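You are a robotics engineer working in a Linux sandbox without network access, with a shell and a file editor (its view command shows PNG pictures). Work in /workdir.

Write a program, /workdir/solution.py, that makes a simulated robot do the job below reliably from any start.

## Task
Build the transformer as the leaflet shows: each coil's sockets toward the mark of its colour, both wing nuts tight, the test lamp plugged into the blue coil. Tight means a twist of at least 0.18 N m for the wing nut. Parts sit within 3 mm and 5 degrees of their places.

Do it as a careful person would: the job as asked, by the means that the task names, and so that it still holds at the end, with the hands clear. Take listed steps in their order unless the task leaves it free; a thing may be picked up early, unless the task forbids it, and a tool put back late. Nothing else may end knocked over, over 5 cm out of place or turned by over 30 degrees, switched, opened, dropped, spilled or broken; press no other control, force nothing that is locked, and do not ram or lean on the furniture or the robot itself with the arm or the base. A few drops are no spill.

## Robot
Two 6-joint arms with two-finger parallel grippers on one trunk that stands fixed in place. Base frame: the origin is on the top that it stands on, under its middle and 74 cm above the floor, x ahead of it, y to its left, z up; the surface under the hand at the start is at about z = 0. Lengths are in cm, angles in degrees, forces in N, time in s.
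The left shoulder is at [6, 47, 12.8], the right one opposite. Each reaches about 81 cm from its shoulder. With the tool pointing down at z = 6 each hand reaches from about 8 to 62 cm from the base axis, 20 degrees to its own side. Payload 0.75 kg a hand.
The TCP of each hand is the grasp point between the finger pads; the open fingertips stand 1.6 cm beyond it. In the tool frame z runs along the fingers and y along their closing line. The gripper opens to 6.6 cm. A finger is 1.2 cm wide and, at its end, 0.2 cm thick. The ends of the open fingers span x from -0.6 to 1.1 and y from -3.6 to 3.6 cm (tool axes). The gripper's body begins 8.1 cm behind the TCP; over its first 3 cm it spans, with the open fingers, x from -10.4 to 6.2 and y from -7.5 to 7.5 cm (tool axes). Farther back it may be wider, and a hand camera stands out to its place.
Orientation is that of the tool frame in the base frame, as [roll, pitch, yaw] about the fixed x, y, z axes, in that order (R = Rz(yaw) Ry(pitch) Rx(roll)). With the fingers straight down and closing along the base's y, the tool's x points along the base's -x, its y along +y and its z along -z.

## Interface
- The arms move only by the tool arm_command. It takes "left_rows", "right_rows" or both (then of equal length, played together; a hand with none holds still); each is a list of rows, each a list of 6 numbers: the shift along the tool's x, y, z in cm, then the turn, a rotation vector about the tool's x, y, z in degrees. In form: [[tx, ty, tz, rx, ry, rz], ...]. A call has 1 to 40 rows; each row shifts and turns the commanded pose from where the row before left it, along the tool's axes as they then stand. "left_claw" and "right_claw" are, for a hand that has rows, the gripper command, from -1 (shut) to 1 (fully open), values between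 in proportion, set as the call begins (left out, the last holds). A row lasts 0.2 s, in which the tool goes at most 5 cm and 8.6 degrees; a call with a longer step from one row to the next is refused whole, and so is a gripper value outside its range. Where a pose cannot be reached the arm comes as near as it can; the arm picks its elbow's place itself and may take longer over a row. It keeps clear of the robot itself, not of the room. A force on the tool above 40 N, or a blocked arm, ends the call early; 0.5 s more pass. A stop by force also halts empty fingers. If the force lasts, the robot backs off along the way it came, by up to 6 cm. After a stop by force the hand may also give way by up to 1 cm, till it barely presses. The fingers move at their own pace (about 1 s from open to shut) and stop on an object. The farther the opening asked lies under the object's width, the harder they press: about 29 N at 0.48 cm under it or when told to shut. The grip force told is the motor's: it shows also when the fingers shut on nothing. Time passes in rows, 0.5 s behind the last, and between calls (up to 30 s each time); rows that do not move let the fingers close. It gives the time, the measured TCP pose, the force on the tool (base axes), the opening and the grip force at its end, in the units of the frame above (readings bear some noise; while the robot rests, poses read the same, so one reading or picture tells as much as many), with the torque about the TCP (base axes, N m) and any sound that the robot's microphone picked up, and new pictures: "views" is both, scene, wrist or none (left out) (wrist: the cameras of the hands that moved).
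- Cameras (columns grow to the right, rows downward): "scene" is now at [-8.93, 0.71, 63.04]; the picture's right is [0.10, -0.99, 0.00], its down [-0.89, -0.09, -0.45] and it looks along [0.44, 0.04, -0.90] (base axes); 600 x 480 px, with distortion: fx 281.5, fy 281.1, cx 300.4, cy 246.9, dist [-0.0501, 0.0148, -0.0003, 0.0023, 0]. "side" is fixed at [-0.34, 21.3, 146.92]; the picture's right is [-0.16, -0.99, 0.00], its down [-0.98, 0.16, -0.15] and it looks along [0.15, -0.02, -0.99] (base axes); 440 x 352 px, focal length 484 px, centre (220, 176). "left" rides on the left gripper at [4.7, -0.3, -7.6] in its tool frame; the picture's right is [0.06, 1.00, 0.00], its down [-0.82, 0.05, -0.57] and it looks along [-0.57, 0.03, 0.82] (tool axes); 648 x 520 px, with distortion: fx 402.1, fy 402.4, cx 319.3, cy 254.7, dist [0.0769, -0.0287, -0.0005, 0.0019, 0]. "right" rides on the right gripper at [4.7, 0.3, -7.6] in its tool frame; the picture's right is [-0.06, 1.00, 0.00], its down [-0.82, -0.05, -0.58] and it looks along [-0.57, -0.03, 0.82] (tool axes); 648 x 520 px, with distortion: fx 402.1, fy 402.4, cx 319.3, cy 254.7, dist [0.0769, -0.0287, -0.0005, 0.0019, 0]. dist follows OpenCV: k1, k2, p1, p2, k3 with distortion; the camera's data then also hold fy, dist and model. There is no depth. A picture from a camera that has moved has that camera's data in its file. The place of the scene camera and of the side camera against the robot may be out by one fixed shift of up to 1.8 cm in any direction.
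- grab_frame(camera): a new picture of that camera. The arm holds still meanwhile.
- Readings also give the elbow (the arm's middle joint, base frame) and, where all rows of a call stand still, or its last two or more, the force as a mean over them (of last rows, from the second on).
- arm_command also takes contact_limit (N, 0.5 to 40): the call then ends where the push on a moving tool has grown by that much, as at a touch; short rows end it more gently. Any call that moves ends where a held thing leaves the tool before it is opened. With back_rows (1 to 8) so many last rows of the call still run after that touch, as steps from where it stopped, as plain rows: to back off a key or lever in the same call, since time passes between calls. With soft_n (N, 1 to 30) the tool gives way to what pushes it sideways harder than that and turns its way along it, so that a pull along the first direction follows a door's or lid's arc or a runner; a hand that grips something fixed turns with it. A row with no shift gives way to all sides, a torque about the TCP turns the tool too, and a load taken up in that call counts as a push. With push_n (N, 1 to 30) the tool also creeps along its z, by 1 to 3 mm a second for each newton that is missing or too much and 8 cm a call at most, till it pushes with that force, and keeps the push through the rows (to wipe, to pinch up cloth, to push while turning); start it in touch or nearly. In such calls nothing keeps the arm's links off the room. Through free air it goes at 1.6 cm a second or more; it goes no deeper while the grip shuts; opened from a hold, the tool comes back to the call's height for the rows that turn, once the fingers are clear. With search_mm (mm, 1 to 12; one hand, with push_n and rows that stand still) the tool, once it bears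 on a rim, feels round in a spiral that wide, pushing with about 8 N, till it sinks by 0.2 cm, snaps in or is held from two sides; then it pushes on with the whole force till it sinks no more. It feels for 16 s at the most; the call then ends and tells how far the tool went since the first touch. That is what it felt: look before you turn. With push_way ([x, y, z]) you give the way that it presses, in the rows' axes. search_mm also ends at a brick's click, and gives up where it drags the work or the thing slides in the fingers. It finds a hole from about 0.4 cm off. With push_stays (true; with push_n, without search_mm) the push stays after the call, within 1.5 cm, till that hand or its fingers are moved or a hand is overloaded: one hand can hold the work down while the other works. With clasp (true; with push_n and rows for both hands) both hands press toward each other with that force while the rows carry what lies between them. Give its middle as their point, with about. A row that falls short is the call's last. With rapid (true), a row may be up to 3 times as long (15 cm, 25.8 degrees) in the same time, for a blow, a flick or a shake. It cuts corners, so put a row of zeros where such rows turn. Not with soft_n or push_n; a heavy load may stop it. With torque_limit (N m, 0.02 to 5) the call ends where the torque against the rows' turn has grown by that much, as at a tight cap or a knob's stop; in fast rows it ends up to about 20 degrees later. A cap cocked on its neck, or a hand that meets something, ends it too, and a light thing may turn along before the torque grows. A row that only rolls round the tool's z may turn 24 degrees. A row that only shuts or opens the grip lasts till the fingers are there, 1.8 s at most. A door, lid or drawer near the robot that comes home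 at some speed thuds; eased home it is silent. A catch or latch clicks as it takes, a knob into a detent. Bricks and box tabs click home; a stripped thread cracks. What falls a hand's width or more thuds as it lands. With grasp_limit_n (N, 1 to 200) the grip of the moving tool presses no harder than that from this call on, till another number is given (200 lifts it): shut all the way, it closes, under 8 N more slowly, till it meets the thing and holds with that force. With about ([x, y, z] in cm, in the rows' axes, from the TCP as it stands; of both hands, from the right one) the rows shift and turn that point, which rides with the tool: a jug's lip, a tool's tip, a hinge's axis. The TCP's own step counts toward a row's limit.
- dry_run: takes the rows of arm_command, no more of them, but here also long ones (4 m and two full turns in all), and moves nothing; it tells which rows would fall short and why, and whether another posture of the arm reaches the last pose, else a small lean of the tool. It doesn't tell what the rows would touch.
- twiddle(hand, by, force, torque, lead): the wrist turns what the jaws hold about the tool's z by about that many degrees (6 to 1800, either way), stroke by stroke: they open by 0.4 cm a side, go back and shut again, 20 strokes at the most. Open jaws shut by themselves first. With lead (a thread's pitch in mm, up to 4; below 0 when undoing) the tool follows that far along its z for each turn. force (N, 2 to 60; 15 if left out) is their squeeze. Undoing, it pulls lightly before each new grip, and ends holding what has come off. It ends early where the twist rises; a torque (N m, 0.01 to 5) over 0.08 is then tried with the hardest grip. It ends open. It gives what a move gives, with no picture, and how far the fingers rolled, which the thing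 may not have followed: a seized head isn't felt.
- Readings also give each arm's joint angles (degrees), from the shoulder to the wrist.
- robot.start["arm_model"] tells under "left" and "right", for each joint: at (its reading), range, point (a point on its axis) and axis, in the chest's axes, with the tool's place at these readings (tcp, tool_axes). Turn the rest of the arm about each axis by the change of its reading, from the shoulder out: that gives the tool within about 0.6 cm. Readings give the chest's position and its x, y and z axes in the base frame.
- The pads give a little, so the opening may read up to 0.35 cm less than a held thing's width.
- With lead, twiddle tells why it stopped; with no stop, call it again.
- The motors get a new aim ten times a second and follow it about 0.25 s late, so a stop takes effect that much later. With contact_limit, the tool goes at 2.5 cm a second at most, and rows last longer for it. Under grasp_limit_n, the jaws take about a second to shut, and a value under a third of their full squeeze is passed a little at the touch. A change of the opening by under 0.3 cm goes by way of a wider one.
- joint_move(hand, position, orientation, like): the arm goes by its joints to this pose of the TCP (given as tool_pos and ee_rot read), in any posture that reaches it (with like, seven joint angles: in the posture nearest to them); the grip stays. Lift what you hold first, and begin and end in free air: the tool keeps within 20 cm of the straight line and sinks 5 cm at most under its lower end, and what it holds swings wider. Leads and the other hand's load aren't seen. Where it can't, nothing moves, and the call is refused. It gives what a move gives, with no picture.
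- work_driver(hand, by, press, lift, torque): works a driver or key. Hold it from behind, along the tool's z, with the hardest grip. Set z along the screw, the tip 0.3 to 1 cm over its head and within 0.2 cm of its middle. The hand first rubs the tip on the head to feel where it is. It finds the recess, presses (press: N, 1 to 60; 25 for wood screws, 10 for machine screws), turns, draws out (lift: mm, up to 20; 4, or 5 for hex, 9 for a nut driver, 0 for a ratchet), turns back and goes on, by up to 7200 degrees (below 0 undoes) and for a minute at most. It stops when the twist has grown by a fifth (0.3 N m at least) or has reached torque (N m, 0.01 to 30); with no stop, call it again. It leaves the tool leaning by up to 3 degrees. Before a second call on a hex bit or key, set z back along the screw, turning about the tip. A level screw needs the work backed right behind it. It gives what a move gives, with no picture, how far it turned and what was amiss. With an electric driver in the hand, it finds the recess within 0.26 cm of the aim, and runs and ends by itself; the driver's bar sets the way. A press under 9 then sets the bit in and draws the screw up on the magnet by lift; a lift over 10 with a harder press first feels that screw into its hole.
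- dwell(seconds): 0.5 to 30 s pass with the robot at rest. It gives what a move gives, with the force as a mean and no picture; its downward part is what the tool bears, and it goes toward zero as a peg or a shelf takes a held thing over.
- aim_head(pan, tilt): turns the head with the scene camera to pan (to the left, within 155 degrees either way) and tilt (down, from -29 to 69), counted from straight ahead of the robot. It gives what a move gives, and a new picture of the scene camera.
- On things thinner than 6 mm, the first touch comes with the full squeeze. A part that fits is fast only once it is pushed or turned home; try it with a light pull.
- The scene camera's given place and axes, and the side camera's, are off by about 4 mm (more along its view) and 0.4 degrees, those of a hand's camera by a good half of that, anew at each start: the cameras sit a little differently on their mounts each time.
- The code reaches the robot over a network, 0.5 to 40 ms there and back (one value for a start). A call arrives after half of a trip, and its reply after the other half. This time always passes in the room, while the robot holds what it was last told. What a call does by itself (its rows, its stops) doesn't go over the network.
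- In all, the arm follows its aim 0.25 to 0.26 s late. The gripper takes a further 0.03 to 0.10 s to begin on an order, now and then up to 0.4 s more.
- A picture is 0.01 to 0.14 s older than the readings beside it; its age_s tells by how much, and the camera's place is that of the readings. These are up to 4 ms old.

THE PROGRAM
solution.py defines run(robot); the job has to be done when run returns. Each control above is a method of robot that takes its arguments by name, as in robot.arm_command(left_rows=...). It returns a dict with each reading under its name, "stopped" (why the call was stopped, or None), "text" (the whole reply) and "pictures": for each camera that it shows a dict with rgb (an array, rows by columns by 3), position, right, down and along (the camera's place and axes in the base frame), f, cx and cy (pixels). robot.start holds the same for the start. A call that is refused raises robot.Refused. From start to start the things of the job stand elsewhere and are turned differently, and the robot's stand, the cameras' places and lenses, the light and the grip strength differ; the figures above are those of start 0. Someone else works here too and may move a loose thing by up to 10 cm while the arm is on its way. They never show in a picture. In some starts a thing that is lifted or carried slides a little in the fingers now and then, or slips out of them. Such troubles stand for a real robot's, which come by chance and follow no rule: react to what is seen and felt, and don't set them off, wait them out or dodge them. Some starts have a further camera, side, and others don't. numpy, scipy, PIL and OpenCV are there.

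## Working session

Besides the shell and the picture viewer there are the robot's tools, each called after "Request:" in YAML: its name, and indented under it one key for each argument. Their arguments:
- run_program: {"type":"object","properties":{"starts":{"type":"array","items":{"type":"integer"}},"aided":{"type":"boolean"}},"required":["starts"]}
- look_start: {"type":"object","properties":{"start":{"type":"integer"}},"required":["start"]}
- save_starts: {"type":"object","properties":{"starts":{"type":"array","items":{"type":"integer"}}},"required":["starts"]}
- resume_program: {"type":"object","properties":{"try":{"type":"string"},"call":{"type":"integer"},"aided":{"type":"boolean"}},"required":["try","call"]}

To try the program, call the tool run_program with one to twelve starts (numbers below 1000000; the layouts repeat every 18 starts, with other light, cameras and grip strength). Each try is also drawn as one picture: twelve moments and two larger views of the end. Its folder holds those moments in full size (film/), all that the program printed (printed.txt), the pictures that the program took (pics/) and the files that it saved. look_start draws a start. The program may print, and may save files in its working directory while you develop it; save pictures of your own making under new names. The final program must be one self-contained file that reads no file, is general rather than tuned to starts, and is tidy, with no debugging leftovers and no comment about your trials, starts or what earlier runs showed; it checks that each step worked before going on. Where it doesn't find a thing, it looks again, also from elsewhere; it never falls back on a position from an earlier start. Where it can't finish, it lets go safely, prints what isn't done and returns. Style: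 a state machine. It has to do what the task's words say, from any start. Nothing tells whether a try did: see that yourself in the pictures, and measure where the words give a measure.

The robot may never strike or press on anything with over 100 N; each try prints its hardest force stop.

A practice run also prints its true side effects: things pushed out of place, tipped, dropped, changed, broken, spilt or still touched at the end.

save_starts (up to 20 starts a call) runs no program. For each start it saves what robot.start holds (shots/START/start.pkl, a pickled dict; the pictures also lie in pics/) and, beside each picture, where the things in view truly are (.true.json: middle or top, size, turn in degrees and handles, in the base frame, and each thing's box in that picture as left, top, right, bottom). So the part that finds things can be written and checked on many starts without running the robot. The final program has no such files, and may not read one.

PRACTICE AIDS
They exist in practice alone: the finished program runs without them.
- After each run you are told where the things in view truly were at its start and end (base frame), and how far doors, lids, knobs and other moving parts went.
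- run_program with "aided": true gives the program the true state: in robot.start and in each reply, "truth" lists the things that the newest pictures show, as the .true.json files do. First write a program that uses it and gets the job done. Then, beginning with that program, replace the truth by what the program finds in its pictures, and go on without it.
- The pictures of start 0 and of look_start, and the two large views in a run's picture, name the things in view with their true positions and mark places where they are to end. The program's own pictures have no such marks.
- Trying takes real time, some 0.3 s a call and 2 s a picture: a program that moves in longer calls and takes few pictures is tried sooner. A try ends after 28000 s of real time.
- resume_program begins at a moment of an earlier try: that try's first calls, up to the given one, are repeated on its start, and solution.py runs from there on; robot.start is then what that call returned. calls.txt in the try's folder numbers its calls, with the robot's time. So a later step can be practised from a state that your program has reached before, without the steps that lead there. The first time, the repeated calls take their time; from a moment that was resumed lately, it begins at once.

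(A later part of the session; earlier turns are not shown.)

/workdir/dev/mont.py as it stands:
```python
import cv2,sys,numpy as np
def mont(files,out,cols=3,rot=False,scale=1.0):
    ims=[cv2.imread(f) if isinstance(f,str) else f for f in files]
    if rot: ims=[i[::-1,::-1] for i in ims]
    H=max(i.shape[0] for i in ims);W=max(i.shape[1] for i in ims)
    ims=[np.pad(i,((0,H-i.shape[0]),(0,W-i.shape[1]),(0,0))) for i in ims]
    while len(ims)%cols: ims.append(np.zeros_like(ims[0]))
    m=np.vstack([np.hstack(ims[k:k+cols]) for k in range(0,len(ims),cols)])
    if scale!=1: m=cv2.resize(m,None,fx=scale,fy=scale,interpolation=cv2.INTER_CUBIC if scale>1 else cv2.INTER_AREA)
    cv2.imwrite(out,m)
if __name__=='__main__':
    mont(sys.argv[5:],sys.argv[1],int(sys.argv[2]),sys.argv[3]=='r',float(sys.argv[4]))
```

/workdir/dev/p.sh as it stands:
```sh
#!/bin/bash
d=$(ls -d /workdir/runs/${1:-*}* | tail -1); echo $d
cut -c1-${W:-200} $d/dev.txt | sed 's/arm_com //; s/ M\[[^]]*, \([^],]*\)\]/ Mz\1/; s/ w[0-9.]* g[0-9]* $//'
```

Request:
run_program:
  starts: [3]
  aided: true

```text
start 3: the program ran to its end; ended at 386 s after 282 calls; force stops 0; side effects: tf nut l is still touched; picture: runs/015_start3/film.png
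truly, at the start (base frame, cm): iron core middle [35.6, 19.5, 4.6], turned -90.0 degrees; red coil middle [24.5, 22.8, 3.1], turned -82.0 degrees; blue coil middle [24.8, 14.1, 3.1], turned -96.0 degrees; iron yoke middle [38.4, -27.5, 2.0], turned -4.0 degrees; clamp bar middle [29.8, -22.5, 2.2], turned -90.0 degrees; wing nut middle [20.9, -16.0, 2.0], turned -160.0 degrees; wing nut middle [23.3, -21.2, 2.0], turned -160.0 degrees; test lamp middle [22.1, -27.5, 3.8], turned -90.0 degrees; core stand middle [25.3, -2.0, 7.2], turned -90.0 degrees; grey work board middle [30.6, -2.0, 1.3], turned -90.0 degrees; red banana plug middle [22.0, 36.0, 0.6], turned 94.0 degrees; red patch lead middle [37.0, 38.0, 0.2]; knurled nut middle [21.9, -44.5, 1.7], turned 180.0 degrees; red banana plug middle [22.0, 40.0, 0.6], turned 117.0 degrees; transformer leaflet middle [60.6, 36.5, 13.3], turned -90.0 degrees; air duct middle [52.3, -45.0, 1.7], turned 0.0 degrees
truly, at the end (base frame, cm): iron core middle [26.6, -2.0, 6.4], turned 90.0 degrees; red coil middle [25.2, 1.7, 6.9], turned -90.0 degrees; blue coil middle [25.3, -5.8, 6.9], turned -90.0 degrees; iron yoke middle [26.6, -2.0, 10.4], turned 90.0 degrees; clamp bar middle [26.5, -2.1, 11.8], turned 90.0 degrees; wing nut middle [20.8, -17.3, 4.5], turned 179.0 degrees; wing nut middle [23.3, -21.2, 2.0], turned -160.0 degrees; test lamp middle [22.1, -27.5, 3.8], turned -90.0 degrees; core stand middle [25.4, -2.0, 7.2], turned -90.0 degrees; grey work board middle [30.6, -2.0, 1.3], turned -90.0 degrees; red banana plug middle [22.0, 36.0, 0.6], turned 94.0 degrees; red banana plug middle [22.0, 40.0, 0.6], turned 117.0 degrees; red patch lead middle [37.0, 38.0, 0.2]; yellow banana plug middle [22.0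, 42.4, 0.6], turned -95.0 degrees; knurled nut middle [21.9, -44.5, 1.7], turned 180.0 degrees; yellow patch lead middle [37.0, 44.4, 0.2]
Trouble at the blue coil: the left arm was stopped: stopped in row 8 (left hand): the held thing left the tool; the commanded pose is now the measured one.
Trouble at the blue coil: the blue coil isn't where it was.
Trouble at the blue coil: the stand isn't where it was.
Trouble at the clamp bar: the right arm was stopped: stopped in row 5 (right hand): the held thing left the tool; the commanded pose is now the measured one.
Trouble at the first nut: the first nut has slipped.
Trouble at the first nut: the first nut has slipped.
Trouble at the first nut: the first nut has slipped.
Trouble at the first nut: the first nut has slipped.
Trouble at the first nut: the first nut has slipped.
Trouble at the first nut: the first nut has slipped.
Trouble at the first nut: the first nut has slipped.
Trouble at the first nut: the first nut has slipped.
Trouble at the first nut: the first nut has slipped.
Not done: first nut, second nut, lamp
```

```bash
cd /workdir; dev/p.sh | grep -v "  #[0-9]* [0-9]*s [lr] p.*Mz[-0-9.]*$" | grep -v "level (" | cut -c1-170 | head -170
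```

```text
/workdir/runs/015_start3
== STATE 0 locate core
     cand stand scene 0.24 (25.53 -2.15 2.80 | -0.0 -0.0 -0.5)
     cand board scene 0.26 (29.51 -2.25 1.00 | 0.0 0.0 -0.2)
     cand board scene 0.26 (29.51 -2.25 1.00 | -0.0 -0.0 179.8)
     cand board scene 0.07 (29.72 6.44 1.00 | 0.0 -0.0 179.2)
     cand board scene 0.08 (29.47 6.17 1.00 | -0.0 0.0 -0.4)
== STATE 1 survey core
  #6 look scene stand 0.71/334
  #6 look right stand 0.82/339
  #6 look left stand 0.82/340
     support {'stand': 1.19}
     cand red coil left 0.93 (25.10 22.84 0.99 | -0.0 -0.0 7.8)
     cand blue coil left 0.93 (25.32 13.80 1.00 | 0.0 -0.0 -6.4)
     cand blue coil left 0.12 (25.33 13.89 0.99 | -0.0 -0.1 83.8)
     cand clamp bar left 0.78 (28.85 -22.65 1.80 | 0.0 -0.0 -0.4)
     cand clamp bar left 0.14 (28.50 -7.16 1.80 | -0.0 0.0 2.5)
     cand core left 0.68 (34.87 19.37 1.00 | -0.0 0.0 -0.2)
     cand yoke left 0.79 (37.54 -27.73 0.99 | -0.0 0.0 85.8)
     cand lamp left 0.21 (20.95 -27.67 2.65 | 0.0 0.0 167.5)
     cand lamp right 0.27 (21.08 -27.71 2.66 | -0.0 0.0 -0.8)
     cand lamp right 0.24 (21.03 -27.70 2.66 | -0.0 -0.0 173.7)
     cand lamp scene 0.65 (21.26 -27.74 2.66 | -0.0 0.0 0.7)
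     cand lamp scene 0.45 (21.14 -27.72 2.66 | 0.0 0.0 179.3)
     cand first nut left 0.52 (20.07 -16.19 1.00 | -0.0 0.0 109.1)
     cand second nut right 0.48 (22.44 -21.39 0.99 | 0.0 0.0 110.8)
     cand second nut right 0.04 (19.31 1.55 0.99 | 0.0 0.0 -1.6)
== STATE 6 choose core
     grasp left (0.00 -3.70 5.72 | 180.0 0.0 0.0) stand (0.00 0.00 0.00 | 0.0 0.0 180.0)
== STATE 6 pick core
  #9 look left stand 0.68/19 red coil 0.78/49 blue coil 0.85/65 core 0.87/110
  #11 look left red coil 0.81/13 blue coil 0.83/62 core 0.87/83
  #15 look left blue coil 0.87/43 core 0.89/62 | core (0.10 -3.68 5.54 | 179.6 0.2 -0.0)
   TRUE iron core [35.5, 19.7, 6.1] -90.0 1 [2.5, 9.8]
   TRUE core stand [25.3, -2.0, 7.2] -90.0 0 [1.0, 13.4]
== STATE 15 place core
  #17 look left stand 0.74/68 blue coil 0.75/28 core 0.76/62 | core (0.10 -3.68 5.59 | 179.7 0.4 -0.0)
  #21 look left stand 0.74/57 blue coil 0.81/20 core 0.71/62 | core (0.10 -3.68 5.61 | 179.7 0.5 0.0)
     hover (0.03 -0.07 2.17 | -0.7 -0.0 -0.1) [0.05 0.05 0.05 0.21 0.23 0.18]
  #32 look left stand 0.73/49 blue coil 0.85/8 core 0.66/51 | core (0.11 -3.69 5.63 | 179.8 0.6 0.2)
     end (0.02 0.01 0.05 | -0.3 0.0 -0.4)
== STATE 32 release core
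  #36 look left stand 0.71/81 blue coil 0.77/42 core 0.71/99
     released (-0.02 -0.02 -0.06 | 0.2 0.2 179.9)
   TRUE iron core [26.6, -2.0, 6.4] 90.0 0 [2.8, 10.0]
   TRUE core stand [25.3, -2.0, 7.2] -90.0 0 [1.0, 13.4]
== STATE 36 confirm core
== STATE 36 choose core
     grasp left (0.00 0.00 3.82 | 180.0 0.0 90.0) core (-0.00 -3.70 2.00 | 0.0 0.0 180.0)
== STATE 36 pick red coil
  #38 look left stand 0.81/202 blue coil 0.94/146 core 0.57/16 red coil 0.85/140
  #40 look left stand 0.78/39 blue coil 0.85/145 red coil 0.74/111
  #45 look left stand 0.83/70 blue coil 0.92/107 red coil 0.77/97 | red coil (-0.04 0.00 3.78 | 179.6 0.3 90.0)
   TRUE red coil [24.4, 22.7, 5.6] -82.0 1 [3.4, 7.7]
   TRUE core stand [25.3, -2.0, 7.2] -90.0 0 [1.0, 13.4]
== STATE 45 place red coil
  #47 look left stand 0.73/82 clamp bar 0.83/70 yoke 0.86/96 lamp 0.74/23 first nut 0.68/66 second nut 0.72/79 red coil 0.75/97 | red coil (-0.02 0.01 3.78 | 179.8 0.3 89
  #52 look left stand 0.70/80 clamp bar 0.91/88 core 0.48/14 yoke 0.86/96 lamp 0.89/13 first nut 0.70/76 second nut 0.71/78 red coil 0.76/97 | red coil (-0.02 0.01 3.78 |
     hover (-0.01 -0.07 4.86 | 0.4 0.0 -0.1) [0.05 0.05 0.05 0.23 0.23 0.21]
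  #69 look left stand 0.56/75 clamp bar 0.88/47 core 0.74/56 yoke 0.92/13 first nut 0.73/77 second nut 0.70/78 red coil 0.68/82 | red coil (-0.02 -0.00 3.78 | 179.8 0.3 8
     end (-0.07 0.01 0.07 | -0.1 -0.1 -0.1)
== STATE 69 release red coil
  #73 look left stand 0.73/164 clamp bar 0.92/88 core 0.70/64 yoke 0.86/96 lamp 0.76/23 first nut 0.68/76 second nut 0.72/79 red coil 0.81/134
     released (-0.08 0.07 0.08 | 0.2 0.3 -0.2)
   TRUE red coil [25.2, 1.7, 6.9] -90.0 0 [4.8, 9.0]
   TRUE core stand [25.3, -2.0, 7.2] -90.0 0 [1.0, 13.4]
== STATE 73 confirm red coil
== STATE 73 choose red coil
     grasp left (0.00 0.21 3.78 | 180.0 20.0 90.0) core (-0.00 3.70 2.00 | 0.0 0.0 -180.0)
== STATE 73 pick blue coil
  #75 look left stand 0.75/163 red coil 0.80/130 clamp bar 0.79/35 core 0.81/20 yoke 0.66/96 lamp 0.93/12 first nut 0.73/59 blue coil 0.84/125
  #77 look left stand 0.67/102 red coil 0.71/88 yoke 0.67/88 blue coil 0.71/108
  #81 look left stand 0.75/87 red coil 0.78/100 yoke 0.64/72 first nut 0.81/19 blue coil 0.18/98 | blue coil (1.11 0.00 3.58 | -160.3 0.0 90.0)
   TRUE blue coil [24.5, 14.3, 3.3] -96.0 1 [1.2, 5.5]
   TRUE blue coil [24.5, 14.3, 3.3] -96.0 1 [1.2, 5.5]
   TRUE core stand [25.3, -2.0, 7.2] -90.0 0 [1.0, 13.4]
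== STATE 81 place blue coil
  #82 120s l p[26.14, 9.82, 19.42] F[4.5, -5.2, 0.6] Mz-0.04 w0.00 g17 ['stopped in row 8 (left hand): the held thing left the tool; the commanded pose is now the measure
Trouble at the blue coil: the left arm was stopped: stopped in row 8 (left hand): the held thing left the tool; the commanded pose is now the measured one.
   TRUE blue coil [24.6, 14.3, 3.1] -96.0 0 [1.0, 5.2]
   TRUE core stand [25.3, -2.0, 7.2] -90.0 0 [1.0, 13.4]
== STATE 82 recover blue coil
== STATE 84 survey blue coil
  #89 look scene stand 0.67/268 red coil 0.71/174 clamp bar 0.69/104 core 0.73/68 yoke 0.62/96 lamp 0.78/37 first nut 0.53/79 second nut 0.49/79
  #89 look right stand 0.77/264 red coil 0.86/141 clamp bar 0.72/100 core 0.63/50 yoke 0.88/94 lamp 0.77/38 first nut 0.81/74 second nut 0.83/73
  #89 look left stand 0.78/231 red coil 0.88/138 clamp bar 0.85/104 core 0.80/48 yoke 0.76/96 lamp 0.78/23 first nut 0.71/78 second nut 0.73/78
     support {'stand': 0.79, 'red coil': 1.32, 'clamp bar': 1.07, 'core': 0.43, 'yoke': 1.05, 'lamp': 0.98, 'first nut': 0.81, 'second nut': 0.79}
     cand blue coil left 0.96 (25.28 14.09 1.00 | -0.0 -0.0 -5.7)
     cand blue coil left 0.12 (25.26 14.11 0.99 | -0.0 -0.0 84.4)
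== STATE 89 choose blue coil
     grasp left (0.00 0.21 3.78 | 180.0 20.0 90.0) core (-0.00 3.70 2.00 | 0.0 0.0 -180.0)
== STATE 89 pick blue coil
  #92 look left stand 0.76/162 red coil 0.80/130 clamp bar 0.82/35 core 0.76/20 yoke 0.65/96 lamp 0.82/12 first nut 0.73/59 blue coil 0.17/107
   TRUE blue coil [29.9, 13.3, 3.1] -95.0 0 [1.0, 5.2]
Trouble at the blue coil: the blue coil isn't where it was.
   TRUE blue coil [29.9, 13.3, 3.1] -95.0 0 [1.0, 5.2]
   TRUE core stand [25.3, -2.0, 7.2] -90.0 0 [1.0, 13.4]
== STATE 92 recover blue coil
== STATE 92 survey blue coil
  #97 look scene stand 0.66/269 red coil 0.72/174 clamp bar 0.68/104 core 0.74/68 yoke 0.63/96 lamp 0.78/37 first nut 0.53/79 second nut 0.50/78
  #97 look right stand 0.71/262 red coil 0.86/141 clamp bar 0.70/100 core 0.65/50 yoke 0.83/95 lamp 0.80/39 first nut 0.79/74 second nut 0.81/73
  #97 look left stand 0.78/229 red coil 0.85/139 clamp bar 0.85/104 core 0.80/45 yoke 0.76/96 lamp 0.72/23 first nut 0.73/78 second nut 0.71/78
     support {'stand': 0.73, 'red coil': 1.3, 'clamp bar': 1.04, 'core': 0.44, 'yoke': 1.01, 'lamp': 0.98, 'first nut': 0.82, 'second nut': 0.78}
     cand blue coil left 0.85 (33.51 12.35 1.01 | 0.0 0.0 -5.2)
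     cand blue coil left 0.21 (33.53 12.41 1.00 | -0.0 -0.0 85.3)
== STATE 97 choose blue coil
     grasp left (0.00 0.21 3.78 | 180.0 20.0 90.0) core (-0.00 3.70 2.00 | 0.0 0.0 -180.0)
== STATE 97 pick blue coil
  #100 look left stand 0.73/83 red coil 0.87/38 clamp bar 0.80/87 core 0.70/49 yoke 0.77/90 lamp 0.82/11 second nut 0.68/11 blue coil 0.85/124
  #102 look left stand 0.66/61 red coil 0.74/19 clamp bar 0.78/46 core 0.73/25 yoke 0.65/85 lamp 0.67/6 blue coil 0.74/106
  #108 look left stand 0.82/55 red coil 0.79/26 clamp bar 0.79/60 core 0.74/32 yoke 0.70/85 lamp 0.60/6 second nut 0.71/9 blue coil 0.75/97 | blue coil (1.18 -0.02 3.62 |
   TRUE blue coil [32.6, 12.8, 5.0] -95.0 1 [2.8, 7.2]
   TRUE core stand [25.4, -2.0, 7.2] -90.0 0 [1.0, 13.4]
== STATE 108 place blue coil
  #110 look left stand 0.41/18 core 0.49/9 blue coil 0.39/106 | blue coil (1.18 -0.02 3.62 | -160.4 -0.0 89.7)
   TRUE blue coil [25.2, -5.7, 12.4] -90.0 2 [10.2, 14.6]
Trouble at the blue coil: the stand isn't where it was.
   TRUE blue coil [25.2, -5.7, 12.4] -90.0 2 [10.2, 14.6]
   TRUE core stand [25.4, -2.0, 7.2] -90.0 0 [1.0, 13.4]
== STATE 110 recover blue coil
   TRUE blue coil [25.4, -5.6, 13.5] -90.0 3 [11.3, 15.8]
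   TRUE core stand [25.4, -2.0, 7.2] -90.0 0 [1.0, 13.4]
== STATE 111 place blue coil
  #113 look left stand 0.77/51 clamp bar 0.77/76 core 0.81/19 yoke 0.74/85 lamp 0.72/18 second nut 0.67/16 blue coil 0.76/109 | blue coil (1.46 -0.02 4.28 | -159.7 -0.1 9
  #115 look left stand 0.82/42 red coil 0.83/5 clamp bar 0.77/61 core 0.77/19 yoke 0.76/85 lamp 0.62/8 second nut 0.66/10 blue coil 0.72/109 | blue coil (1.46 -0.02 4.28 
     hover (-0.08 0.02 0.91 | 0.4 0.1 -0.5) [0.07 0.08 0.05 0.17 0.19 0.21]
  #118 look left stand 0.75/38 red coil 0.71/6 clamp bar 0.79/52 core 0.84/18 yoke 0.67/85 lamp 0.77/8 second nut 0.67/8 blue coil 0.75/109 | blue coil (1.46 -0.02 4.28 |
     end (-0.19 0.14 -0.00 | 0.4 0.0 -0.3)
== STATE 118 release blue coil
  #122 look left stand 0.82/69 red coil 0.85/17 clamp bar 0.73/87 core 0.77/36 yoke 0.73/90 lamp 0.80/18 second nut 0.69/16 blue coil 0.89/101
     released (8.95 18.79 -3.83 | -0.3 0.3 -0.6)
== STATE 122 choose blue coil
     grasp left (0.00 0.21 3.78 | 180.0 20.0 90.0) core (-0.00 3.70 2.00 | 0.0 0.0 -180.0)
== STATE 122 pick blue coil
  #124 look left stand 0.79/69 red coil 0.84/24 clamp bar 0.74/87 core 0.81/37 yoke 0.66/90 lamp 0.83/16 second nut 0.63/12 blue coil 0.85/126
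  #126 look left stand 0.76/48 red coil 0.73/13 clamp bar 0.79/50 core 0.78/24 yoke 0.73/85 lamp 0.71/8 second nut 0.66/6 blue coil 0.75/105
  #130 look left stand 0.80/44 red coil 0.79/11 clamp bar 0.80/60 core 0.80/22 yoke 0.72/85 lamp 0.64/7 second nut 0.62/9 blue coil 0.75/95 | blue coil (1.05 0.00 3.51 | 
   TRUE blue coil [33.9, 13.2, 4.9] -91.0 1 [2.8, 7.1]
   TRUE core stand [25.4, -2.0, 7.2] -90.0 0 [1.0, 13.4]
== STATE 130 place blue coil
  #132 look left stand 0.69/28 core 0.66/10 blue coil 0.71/95 | blue coil (1.06 0.01 3.50 | -160.4 0.7 89.9)
  #138 look left stand 0.55/25 clamp bar 0.82/25 core 0.70/7 yoke 0.95/10 lamp 0.70/1 blue coil 0.70/94 | blue coil (1.06 0.01 3.50 | -160.3 0.7 89.9)
     hover (-0.10 0.02 4.75 | 0.7 -0.7 -0.1) [0.05 0.06 0.06 0.19 0.21 0.2 ]
  #157 look left stand 0.73/44 red coil 0.77/11 clamp bar 0.86/43 core 0.72/22 yoke 0.79/49 lamp 0.75/13 second nut 0.58/16 blue coil 0.69/85 | blue coil (1.05 0.01 3.50 
     end (0.05 -0.18 -0.03 | -0.6 -1.2 0.1)
== STATE 157 release blue coil
  #161 look left stand 0.79/45 clamp bar 0.87/80 core 0.80/20 yoke 0.85/59 lamp 0.76/13 first nut 0.68/68 second nut 0.71/79 blue coil 0.81/108
     released (0.02 -0.13 -0.03 | -0.5 0.2 0.0)
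   TRUE blue coil [25.3, -5.8, 6.9] -90.0 0 [4.8, 9.0]
   TRUE core stand [25.4, -2.0, 7.2] -90.0 0 [1.0, 13.4]
== STATE 161 confirm blue coil
== STATE 161 choose blue coil
     grasp right (0.00 0.00 1.97 | 180.0 0.0 90.0) core (0.00 0.00 6.60 | 0.0 0.0 0.0)
== STATE 161 pick yoke
  #164 look right yoke 0.75/80
  #166 look right yoke 0.72/82
  #173 look right yoke 0.78/69 | yoke (-0.02 -0.02 1.81 | -179.2 -0.8 90.0)
   TRUE iron yoke [38.4, -27.5, 4.2] -4.0 1 [3.2, 5.3]
== STATE 173 place yoke
  #175 look right stand 0.80/51 red coil 0.78/33 blue coil 0.82/39 yoke 0.72/69 | yoke (-0.00 -0.03 1.79 | -179.0 -1.0 89.9)
  #180 look right stand 0.71/62 red coil 0.90/15 blue coil 0.81/51 yoke 0.70/68 | yoke (-0.01 -0.02 1.81 | -179.2 -0.7 90.0)
     hover (-0.01 -0.00 0.80 | 0.5 0.6 0.0) [0.03 0.03 0.03 0.27 0.91 0.15]
  #185 look right stand 0.72/63 red coil 0.91/13 blue coil 0.80/52 yoke 0.74/69 | yoke (-0.02 -0.01 1.82 | -179.1 -0.5 90.0)
     end (0.01 0.03 0.04 | 0.0 0.6 -0.1)
== STATE 185 release yoke
  #189 look right stand 0.78/74 red coil 0.87/111 blue coil 0.89/39 yoke 0.96/69
     released (0.02 -0.01 0.00 | 0.1 0.4 0.1)
   TRUE iron yoke [26.6, -2.0, 10.4] 90.0 0 [9.4, 11.4]
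   TRUE core stand [25.4, -2.0, 7.2] -90.0 0 [1.0, 13.4]
== STATE 189 confirm yoke
```

```bash
cd /workdir && dev/p.sh | grep -v "level (" | cut -c1-190 | awk '/STATE 189 confirm/{f=1} f' | head -75; dev/p.sh | awk '/STATE 73 pick/{f=1} f' | head -14;  dev/p.sh | awk '/STATE 108 place/{f=1} f' | head -4
```

```text
== STATE 189 confirm yoke
== STATE 189 choose yoke
     grasp right (0.00 0.00 1.81 | 180.0 0.0 90.0) stand (0.00 0.00 8.60 | 0.0 0.0 180.0)
== STATE 189 pick clamp bar
  #190 254s r p[29.43, -22.33, 8.66] F[4.2, 5.1, -0.4] Mz-0.02
  #191 look right second nut 0.65/64 clamp bar 0.92/64
  #192 256s r p[29.4, -22.45, 3.88] F[0.3, 0.6, 3.0] Mz0.02
  #193 look right second nut 0.59/59 clamp bar 0.93/65
  #194 258s r p[29.54, -22.33, 3.47] F[-0.7, -0.8, 2.1] Mz-0.03
  #195 259s r p[29.58, -22.39, 3.44] F[0.5, 0.6, 5.5] Mz-0.03
  #196 261s r p[29.57, -22.36, 6.24] F[-1.2, -1.4, -0.9] Mz-0.01 w0.00 g25 ['stopped in row 5 (right hand): the held thing left the tool; the commanded pose is now the measured o
Trouble at the clamp bar: the right arm was stopped: stopped in row 5 (right hand): the held thing left the tool; the commanded pose is now the measured one.
   TRUE clamp bar [29.8, -22.5, 2.2] -87.0 0 [1.8, 2.6]
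   TRUE core stand [25.4, -2.0, 7.2] -90.0 0 [1.0, 13.4]
== STATE 196 recover clamp bar
  #197 263s r p[29.57, -22.37, 6.24] F[-1.1, -0.3, -0.2] Mz-0.02
  #198 265s r p[29.55, -22.42, 11.47] F[0.3, -1.1, -4.3] Mz-0.04
== STATE 198 survey clamp bar
  #199 266s l p[29.01, 24.64, 24.05] F[-3.2, 3.3, -3.2] Mz-0.01
  #200 272s r p[29.02, -28.9, 24.15] F[-0.4, -0.1, -3.8] Mz0.01
  #203 look scene stand 0.65/237 red coil 0.67/159 blue coil 0.65/149 core 0.46/16 yoke 0.68/94 lamp 0.78/37 first nut 0.54/79 second nut 0.46/79
  #203 look right stand 0.73/190 red coil 0.85/114 blue coil 0.87/130 core 0.37/7 yoke 0.78/81 lamp 0.73/39 first nut 0.78/74 second nut 0.80/73
  #203 look left stand 0.80/190 red coil 0.88/132 blue coil 0.80/116 core 0.68/10 yoke 0.74/83 lamp 0.72/23 first nut 0.70/71 second nut 0.75/60
     support {'stand': 0.61, 'red coil': 1.12, 'blue coil': 1.03, 'core': 0.03, 'yoke': 0.89, 'lamp': 0.91, 'first nut': 0.75, 'second nut': 0.68}
     cand clamp bar left 0.20 (29.06 -20.96 1.81 | 0.0 0.0 2.9)
     cand clamp bar right 0.64 (29.13 -22.53 1.81 | 0.0 -0.0 3.0)
     cand clamp bar right 0.19 (29.06 -20.97 1.80 | 0.0 0.0 2.9)
== STATE 203 choose clamp bar
     grasp right (0.00 0.00 1.81 | 180.0 0.0 90.0) stand (0.00 0.00 8.60 | 0.0 0.0 180.0)
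== STATE 203 pick clamp bar
  #204 277s l p[29.19, 33.0, 24.29] F[5.0, -3.4, 1.7] Mz0.04
  #205 283s r p[29.38, -22.24, 7.95] F[1.8, 2.6, 3.0] Mz-0.01
  #206 look right second nut 0.66/64 clamp bar 0.94/64
  #207 285s r p[29.51, -22.34, 3.96] F[1.2, 0.5, 2.7] Mz-0.05
  #208 look right second nut 0.58/58 clamp bar 0.94/65
  #209 286s r p[29.66, -22.42, 3.48] F[-0.4, -0.3, 3.4] Mz-0.06
  #210 287s r p[29.69, -22.39, 3.47] F[1.9, 0.3, 6.1] Mz-0.02
  #211 289s r p[29.81, -22.32, 5.88] F[2.9, 2.6, -2.6] Mz-0.03
  #212 look right second nut 0.64/64 clamp bar 0.96/57 | clamp bar (0.03 -0.01 1.79 | -179.1 -0.3 90.0)
   TRUE clamp bar [30.0, -22.4, 4.6] -87.0 0 [4.2, 5.0]
   TRUE core stand [25.4, -2.0, 7.2] -90.0 0 [1.0, 13.4]
== STATE 212 place clamp bar
  #213 296s r p[26.54, -1.8, 16.95] F[-3.3, -5.9, -1.9] Mz-0.01
  #214 look right stand 0.91/46 red coil 0.81/50 blue coil 0.88/42 clamp bar 0.97/57 | clamp bar (0.05 -0.03 1.86 | -179.8 -0.1 89.8)
  #215 297s r p[26.38, -1.68, 15.22] F[0.6, 1.8, 1.6] Mz0.01
  #216 298s r p[26.33, -1.76, 14.72] F[4.3, 8.7, 1.6] Mz-0.01
  #217 299s r p[26.24, -1.76, 14.68] F[6.3, 13.0, 0.0] Mz0.0
  #218 300s r p[26.27, -1.73, 15.13] F[3.6, 8.0, -0.8] Mz-0.01
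  #219 look right stand 0.89/40 red coil 0.83/43 blue coil 0.88/46 clamp bar 0.97/57 | clamp bar (0.05 -0.03 1.87 | -179.9 -0.1 89.8)
  #220 301s r p[26.26, -1.73, 15.24] F[4.3, 10.3, 0.2] Mz-0.01
  #221 302s r p[26.29, -1.7, 15.13] F[5.8, 11.0, 1.8] Mz0.0
  #222 303s r p[26.25, -1.85, 15.25] F[3.2, 5.5, -2.8] Mz-0.02
  #223 304s r p[26.29, -1.75, 15.38] F[-0.1, -0.8, -4.1] Mz-0.03
  #224 305s r p[26.29, -1.75, 14.83] F[-3.6, -9.2, -3.5] Mz-0.02
  #225 306s r p[26.25, -1.74, 15.06] F[0.8, 2.9, -4.5] Mz0.06
     hover (-0.00 -0.00 2.07 | 0.3 1.6 0.1) [0.06 0.08 0.07 0.35 1.26 0.18]
  #226 307s r p[26.09, -1.64, 14.93] F[-3.0, -7.2, 1.6] Mz-0.03
  #227 308s r p[26.1, -1.59, 14.91] F[2.3, 5.3, 10.7] Mz0.03
  #228 309s r p[26.11, -1.61, 14.87] F[0.7, 4.9, 12.4] Mz-0.03
  #229 look right stand 0.91/40 red coil 0.85/48 blue coil 0.85/39 clamp bar 0.97/57 | clamp bar (0.05 -0.03 1.88 | -179.5 -0.0 89.8)
     end (0.11 -0.20 1.88 | -0.5 1.9 -0.1)
  #230 310s r p[26.21, -1.73, 15.31] F[-4.0, -8.4, -3.1] Mz-0.01
  #231 look right stand 0.89/42 red coil 0.84/47 blue coil 0.89/44 clamp bar 0.97/57 | clamp bar (0.06 -0.03 1.88 | -179.4 -0.1 89.9)
  #232 312s r p[26.27, -1.66, 15.32] F[0.1, 2.1, -0.1] Mz-0.01
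  #233 312s r p[26.27, -1.7, 15.31] F[-0.4, -0.1, -0.5] Mz0.0
  #234 313s r p[26.21, -1.82, 15.01] F[1.8, 4.4, 0.4] Mz-0.01
  #235 314s r p[26.2, -1.82, 15.52] F[2.9, 6.1, -1.3] Mz0.0
  #236 315s r p[26.24, -1.81, 15.34] F[-3.5, -9.5, -2.8] Mz0.0
  #237 316s r p[26.28, -1.71, 15.32] F[-0.3, -1.6, 0.7] Mz-0.01
     hover (-0.03 -0.05 2.31 | -0.4 0.9 -0.1) [0.06 0.08 0.07 0.33 1.14 0.17]
  #238 317s r p[26.29, -1.7, 15.2] F[-1.3, -2.8, -0.1] Mz0.02
  #239 318s r p[26.25, -1.78, 14.94] F[0.6, 1.6, 2.4] Mz0.01
  #240 319s r p[26.27, -1.79, 14.69] F[1.4, 2.3, 3.0] Mz0.02
  #241 320s r p[26.27, -1.82, 14.36] F[-2.8, -5.3, -1.7] Mz-0.03
  #242 321s r p[26.25, -1.77, 13.92] F[0.8, 1.6, 1.3] Mz0.03
== STATE 73 pick blue coil
  #74 110s l p[25.75, 13.96, 10.15] F[4.0, -6.2, -0.7] Mz-0.08
  #75 look left stand 0.75/163 red coil 0.80/130 clamp bar 0.79/35 core 0.81/20 yoke 0.66/96 lamp 0.93/12 first nut 0.73/59 blue coil 0.84/125
  #76 112s l p[25.99, 13.81, 5.29] F[0.3, -0.4, 3.4] Mz-0.07
  #77 look left stand 0.67/102 red coil 0.71/88 yoke 0.67/88 blue coil 0.71/108
  #78 114s l p[25.97, 13.79, 4.75] F[-2.1, 1.2, 2.0] Mz-0.08
  #79 115s l p[25.99, 13.74, 4.77] F[0.4, 1.8, 6.0] Mz-0.05
  #80 117s l p[25.82, 13.81, 7.07] F[1.0, -1.0, -5.7] Mz0.03
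  #81 look left stand 0.75/87 red coil 0.78/100 yoke 0.64/72 first nut 0.81/19 blue coil 0.18/98 | blue coil (1.11 0.00 3.58 | -160.3 0.0 90.0)
   TRUE blue coil [24.5, 14.3, 3.3] -96.0 1 [1.2, 5.5]
   TRUE blue coil [24.5, 14.3, 3.3] -96.0 1 [1.2, 5.5]
   TRUE core stand [25.3, -2.0, 7.2] -90.0 0 [1.0, 13.4]
== STATE 81 place blue coil
  #82 120s l p[26.14, 9.82, 19.42] F[4.5, -5.2, 0.6] Mz-0.04 w0.00 g17 ['stopped in row 8 (left hand): the held thing left the tool; the commanded pose is now the measured one']
== STATE 108 place blue coil
  #109 157s l p[26.26, -6.02, 14.84] F[0.6, 0.1, 1.5] Mz0.02
  #110 look left stand 0.41/18 core 0.49/9 blue coil 0.39/106 | blue coil (1.18 -0.02 3.62 | -160.4 -0.0 89.7)
   TRUE blue coil [25.2, -5.7, 12.4] -90.0 2 [10.2, 14.6]
```

```bash
cd /workdir && d=runs/015_start3; ls $d/o02*.jpg | tr '\n' ' '; python dev/mont.py /tmp/m.jpg 3 n 0.5 $d/o0081l.jpg $d/o0108l.jpg $d/o0110l.jpg $d/o0132l.jpg $(ls $d/o02[3-9]*.jpg | head -12 | tail -2)
```

```text
runs/015_start3/o0203l.jpg runs/015_start3/o0203r.jpg runs/015_start3/o0203s.jpg runs/015_start3/o0206r.jpg runs/015_start3/o0208r.jpg runs/015_start3/o0212r.jpg runs/015_start3/o0214r.jpg runs/015_start3/o0219r.jpg runs/015_start3/o0229r.jpg runs/015_start3/o0231r.jpg runs/015_start3/o0245r.jpg runs/015_start3/o0249r.jpg runs/015_start3/o0251r.jpg runs/015_start3/o0253r.jpg runs/015_start3/o0258r.jpg runs/015_start3/o0261r.jpg runs/015_start3/o0264r.jpg runs/015_start3/o0267r.jpg runs/015_start3/o0270r.jpg runs/015_start3/o0273r.jpg runs/015_start3/o0276r.jpg runs/015_start3/o0279r.jpg runs/015_start3/o0282r.jpg 
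```

View /tmp/m.jpg

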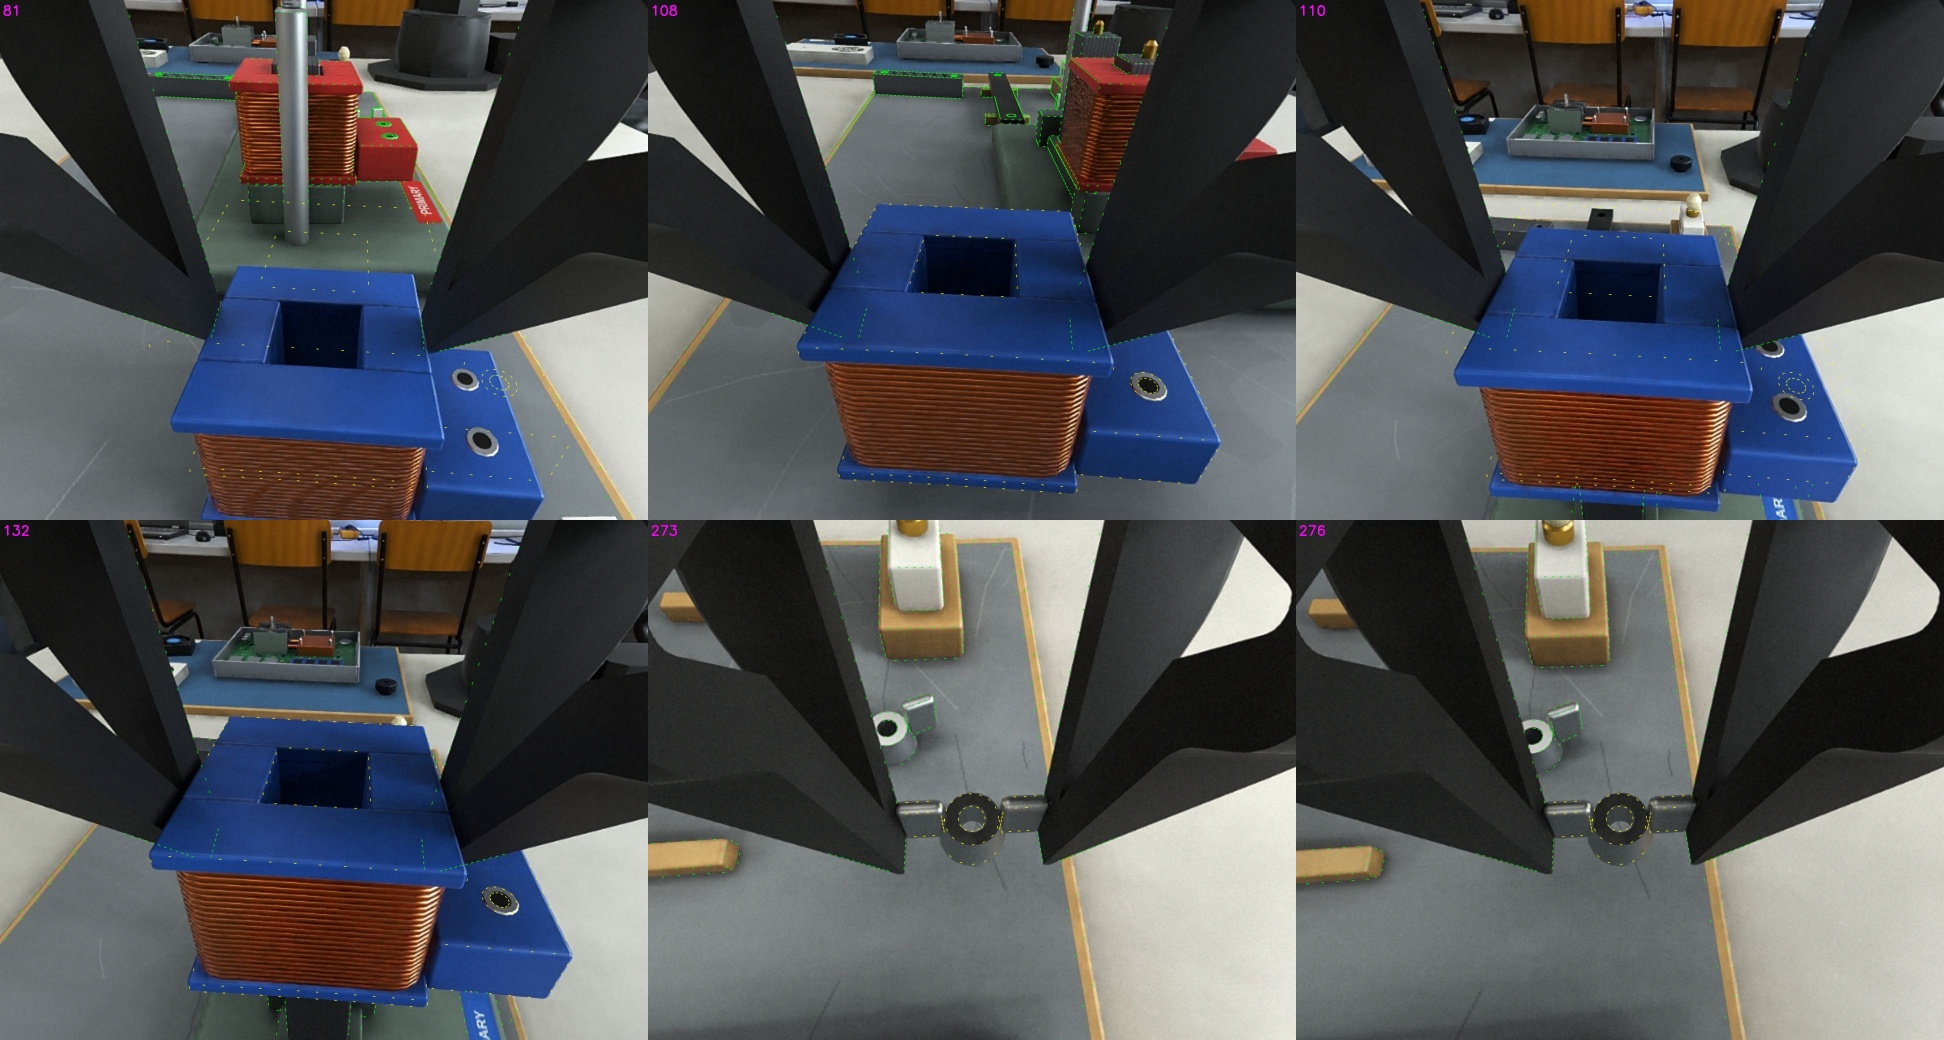

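```bash
cd /workdir && dev/p.sh | grep -v "level (" | cut -c1-230 | awk '/#242/{f=1} f' | head -48; grep -n "look" runs/015_start3/dev.txt | tail -4 | cut -c1-250
```

```text
  #242 321s r p[26.25, -1.77, 13.92] F[0.8, 1.6, 1.3] Mz0.03
  #243 322s r p[26.24, -1.81, 13.51] F[1.2, 2.0, 1.6] Mz-0.01
  #244 323s r p[26.27, -1.8, 12.93] F[0.2, 2.0, 3.7] Mz0.04
  #245 look right stand 0.77/49 red coil 0.82/18 blue coil 0.81/51 yoke 0.71/14 clamp bar 0.72/53 | clamp bar (0.13 -0.02 1.89 | 180.0 0.5 89.8)
     end (0.03 0.06 -0.10 | -0.7 -0.1 0.2)
== STATE 245 release clamp bar
  #246 325s r p[26.28, -1.75, 12.93] F[2.1, 3.5, 1.3] Mz-0.01
  #247 327s r p[26.28, -1.72, 18.56] F[-4.6, -10.7, -4.7] Mz0.05
  #248 330s r p[26.28, -1.77, 18.57] F[1.1, 2.5, 1.6] Mz-0.03
  #249 look right stand 0.87/60 red coil 0.89/116 blue coil 0.93/34 yoke 0.93/19 clamp bar 0.72/58
     released (-0.04 -0.05 -0.18 | -1.4 0.2 -179.8)
   TRUE clamp bar [26.5, -2.1, 11.8] 90.0 0 [11.4, 12.2]
   TRUE core stand [25.4, -2.0, 7.2] -90.0 0 [1.0, 13.4]
== STATE 249 confirm clamp bar
== STATE 249 choose clamp bar
     grasp right (-0.14 0.00 1.96 | 180.0 -10.0 0.0) board (5.00 2.50 0.00 | 0.0 0.0 135.0)
== STATE 249 pick first nut
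  #250 338s r p[20.66, -15.98, 8.01] F[1.2, -0.4, 2.7] Mz0.04
  #251 look right stand 0.12/4 lamp 0.67/23 second nut 0.67/71 first nut 0.72/58
  #252 340s r p[20.93, -16.0, 3.39] F[0.0, 0.8, 3.1] Mz0.07
  #253 look right stand 0.33/0 second nut 0.65/71 first nut 0.53/69
  #254 341s r p[20.96, -15.94, 2.97] F[0.2, 0.1, 3.0] Mz0.06
  #255 342s r p[20.76, -16.05, 2.8] F[-1.8, -2.1, 0.8] Mz0.03
  #256 344s r p[20.72, -16.03, 2.8] F[-1.7, -1.3, 0.4] Mz0.02
  #257 345s r p[20.72, -15.89, 5.65] F[2.6, 3.8, -2.1] Mz0.06
  #258 look right stand 0.42/0 lamp 0.63/11 second nut 0.70/71 first nut 0.38/67 | first nut (-0.24 0.00 1.92 | 180.0 -10.1 0.0)
   TRUE wing nut [20.8, -15.9, 4.9] -159.0 1 [3.8, 5.9]
   TRUE wing nut [23.3, -21.2, 2.0] -160.0 0 [1.0, 3.0]
Trouble at the first nut: the first nut has slipped.
   TRUE wing nut [20.8, -15.9, 4.9] -159.0 1 [3.8, 5.9]
   TRUE wing nut [23.3, -21.2, 2.0] -160.0 0 [1.0, 3.0]
   TRUE core stand [25.4, -2.0, 7.2] -90.0 0 [1.0, 13.4]
== STATE 258 recover first nut
  #259 349s r p[20.54, -15.9, 16.5] F[0.5, 0.4, -4.1] Mz-0.03
   TRUE wing nut [20.8, -16.1, 15.7] -160.0 1 [14.6, 16.7]
   TRUE wing nut [23.3, -21.2, 2.0] -160.0 0 [1.0, 3.0]
   TRUE core stand [25.4, -2.0, 7.2] -90.0 0 [1.0, 13.4]
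== STATE 259 place first nut
  #260 350s r p[20.43, -16.74, 5.3] F[0.7, 0.8, 2.7] Mz-0.03
  #261 look right lamp 0.78/27 second nut 0.63/37 first nut 0.44/56 | first nut (-0.24 0.00 1.92 | 180.0 -10.1 0.0)
   TRUE wing nut [20.6, -16.8, 4.5] -180.0 0 [3.5, 5.5]
   TRUE wing nut [23.3, -21.2, 2.0] -160.0 0 [1.0, 3.0]
Trouble at the first nut: the first nut has slipped.
   TRUE wing nut [20.6, -16.8, 4.5] -180.0 0 [3.5, 5.5]
   TRUE wing nut [23.3, -21.2, 2.0] -160.0 0 [1.0, 3.0]
   TRUE core stand [25.4, -2.0, 7.2] -90.0 0 [1.0, 13.4]
== STATE 261 recover first nut
  #262 354s r p[20.36, -16.66, 16.32] F[0.9, 0.4, -4.3] Mz-0.03
518:  #273 look right lamp 0.90/27 second nut 0.69/42 first nut 0.40/57 | first nut (-0.24 0.00 1.92 | 180.0 -10.1 0.0)
532:  #276 look right lamp 0.88/31 second nut 0.65/35 first nut 0.45/66 | first nut (-0.24 0.00 1.92 | 180.0 -10.1 0.0)
546:  #279 look right lamp 0.91/31 second nut 0.67/42 first nut 0.42/59 | first nut (-0.24 0.00 1.92 | 180.0 -10.1 0.0)
560:  #282 look right lamp 0.91/31 second nut 0.70/38 first nut 0.40/57 | first nut (-0.24 0.00 1.92 | 180.0 -10.1 0.0)
```

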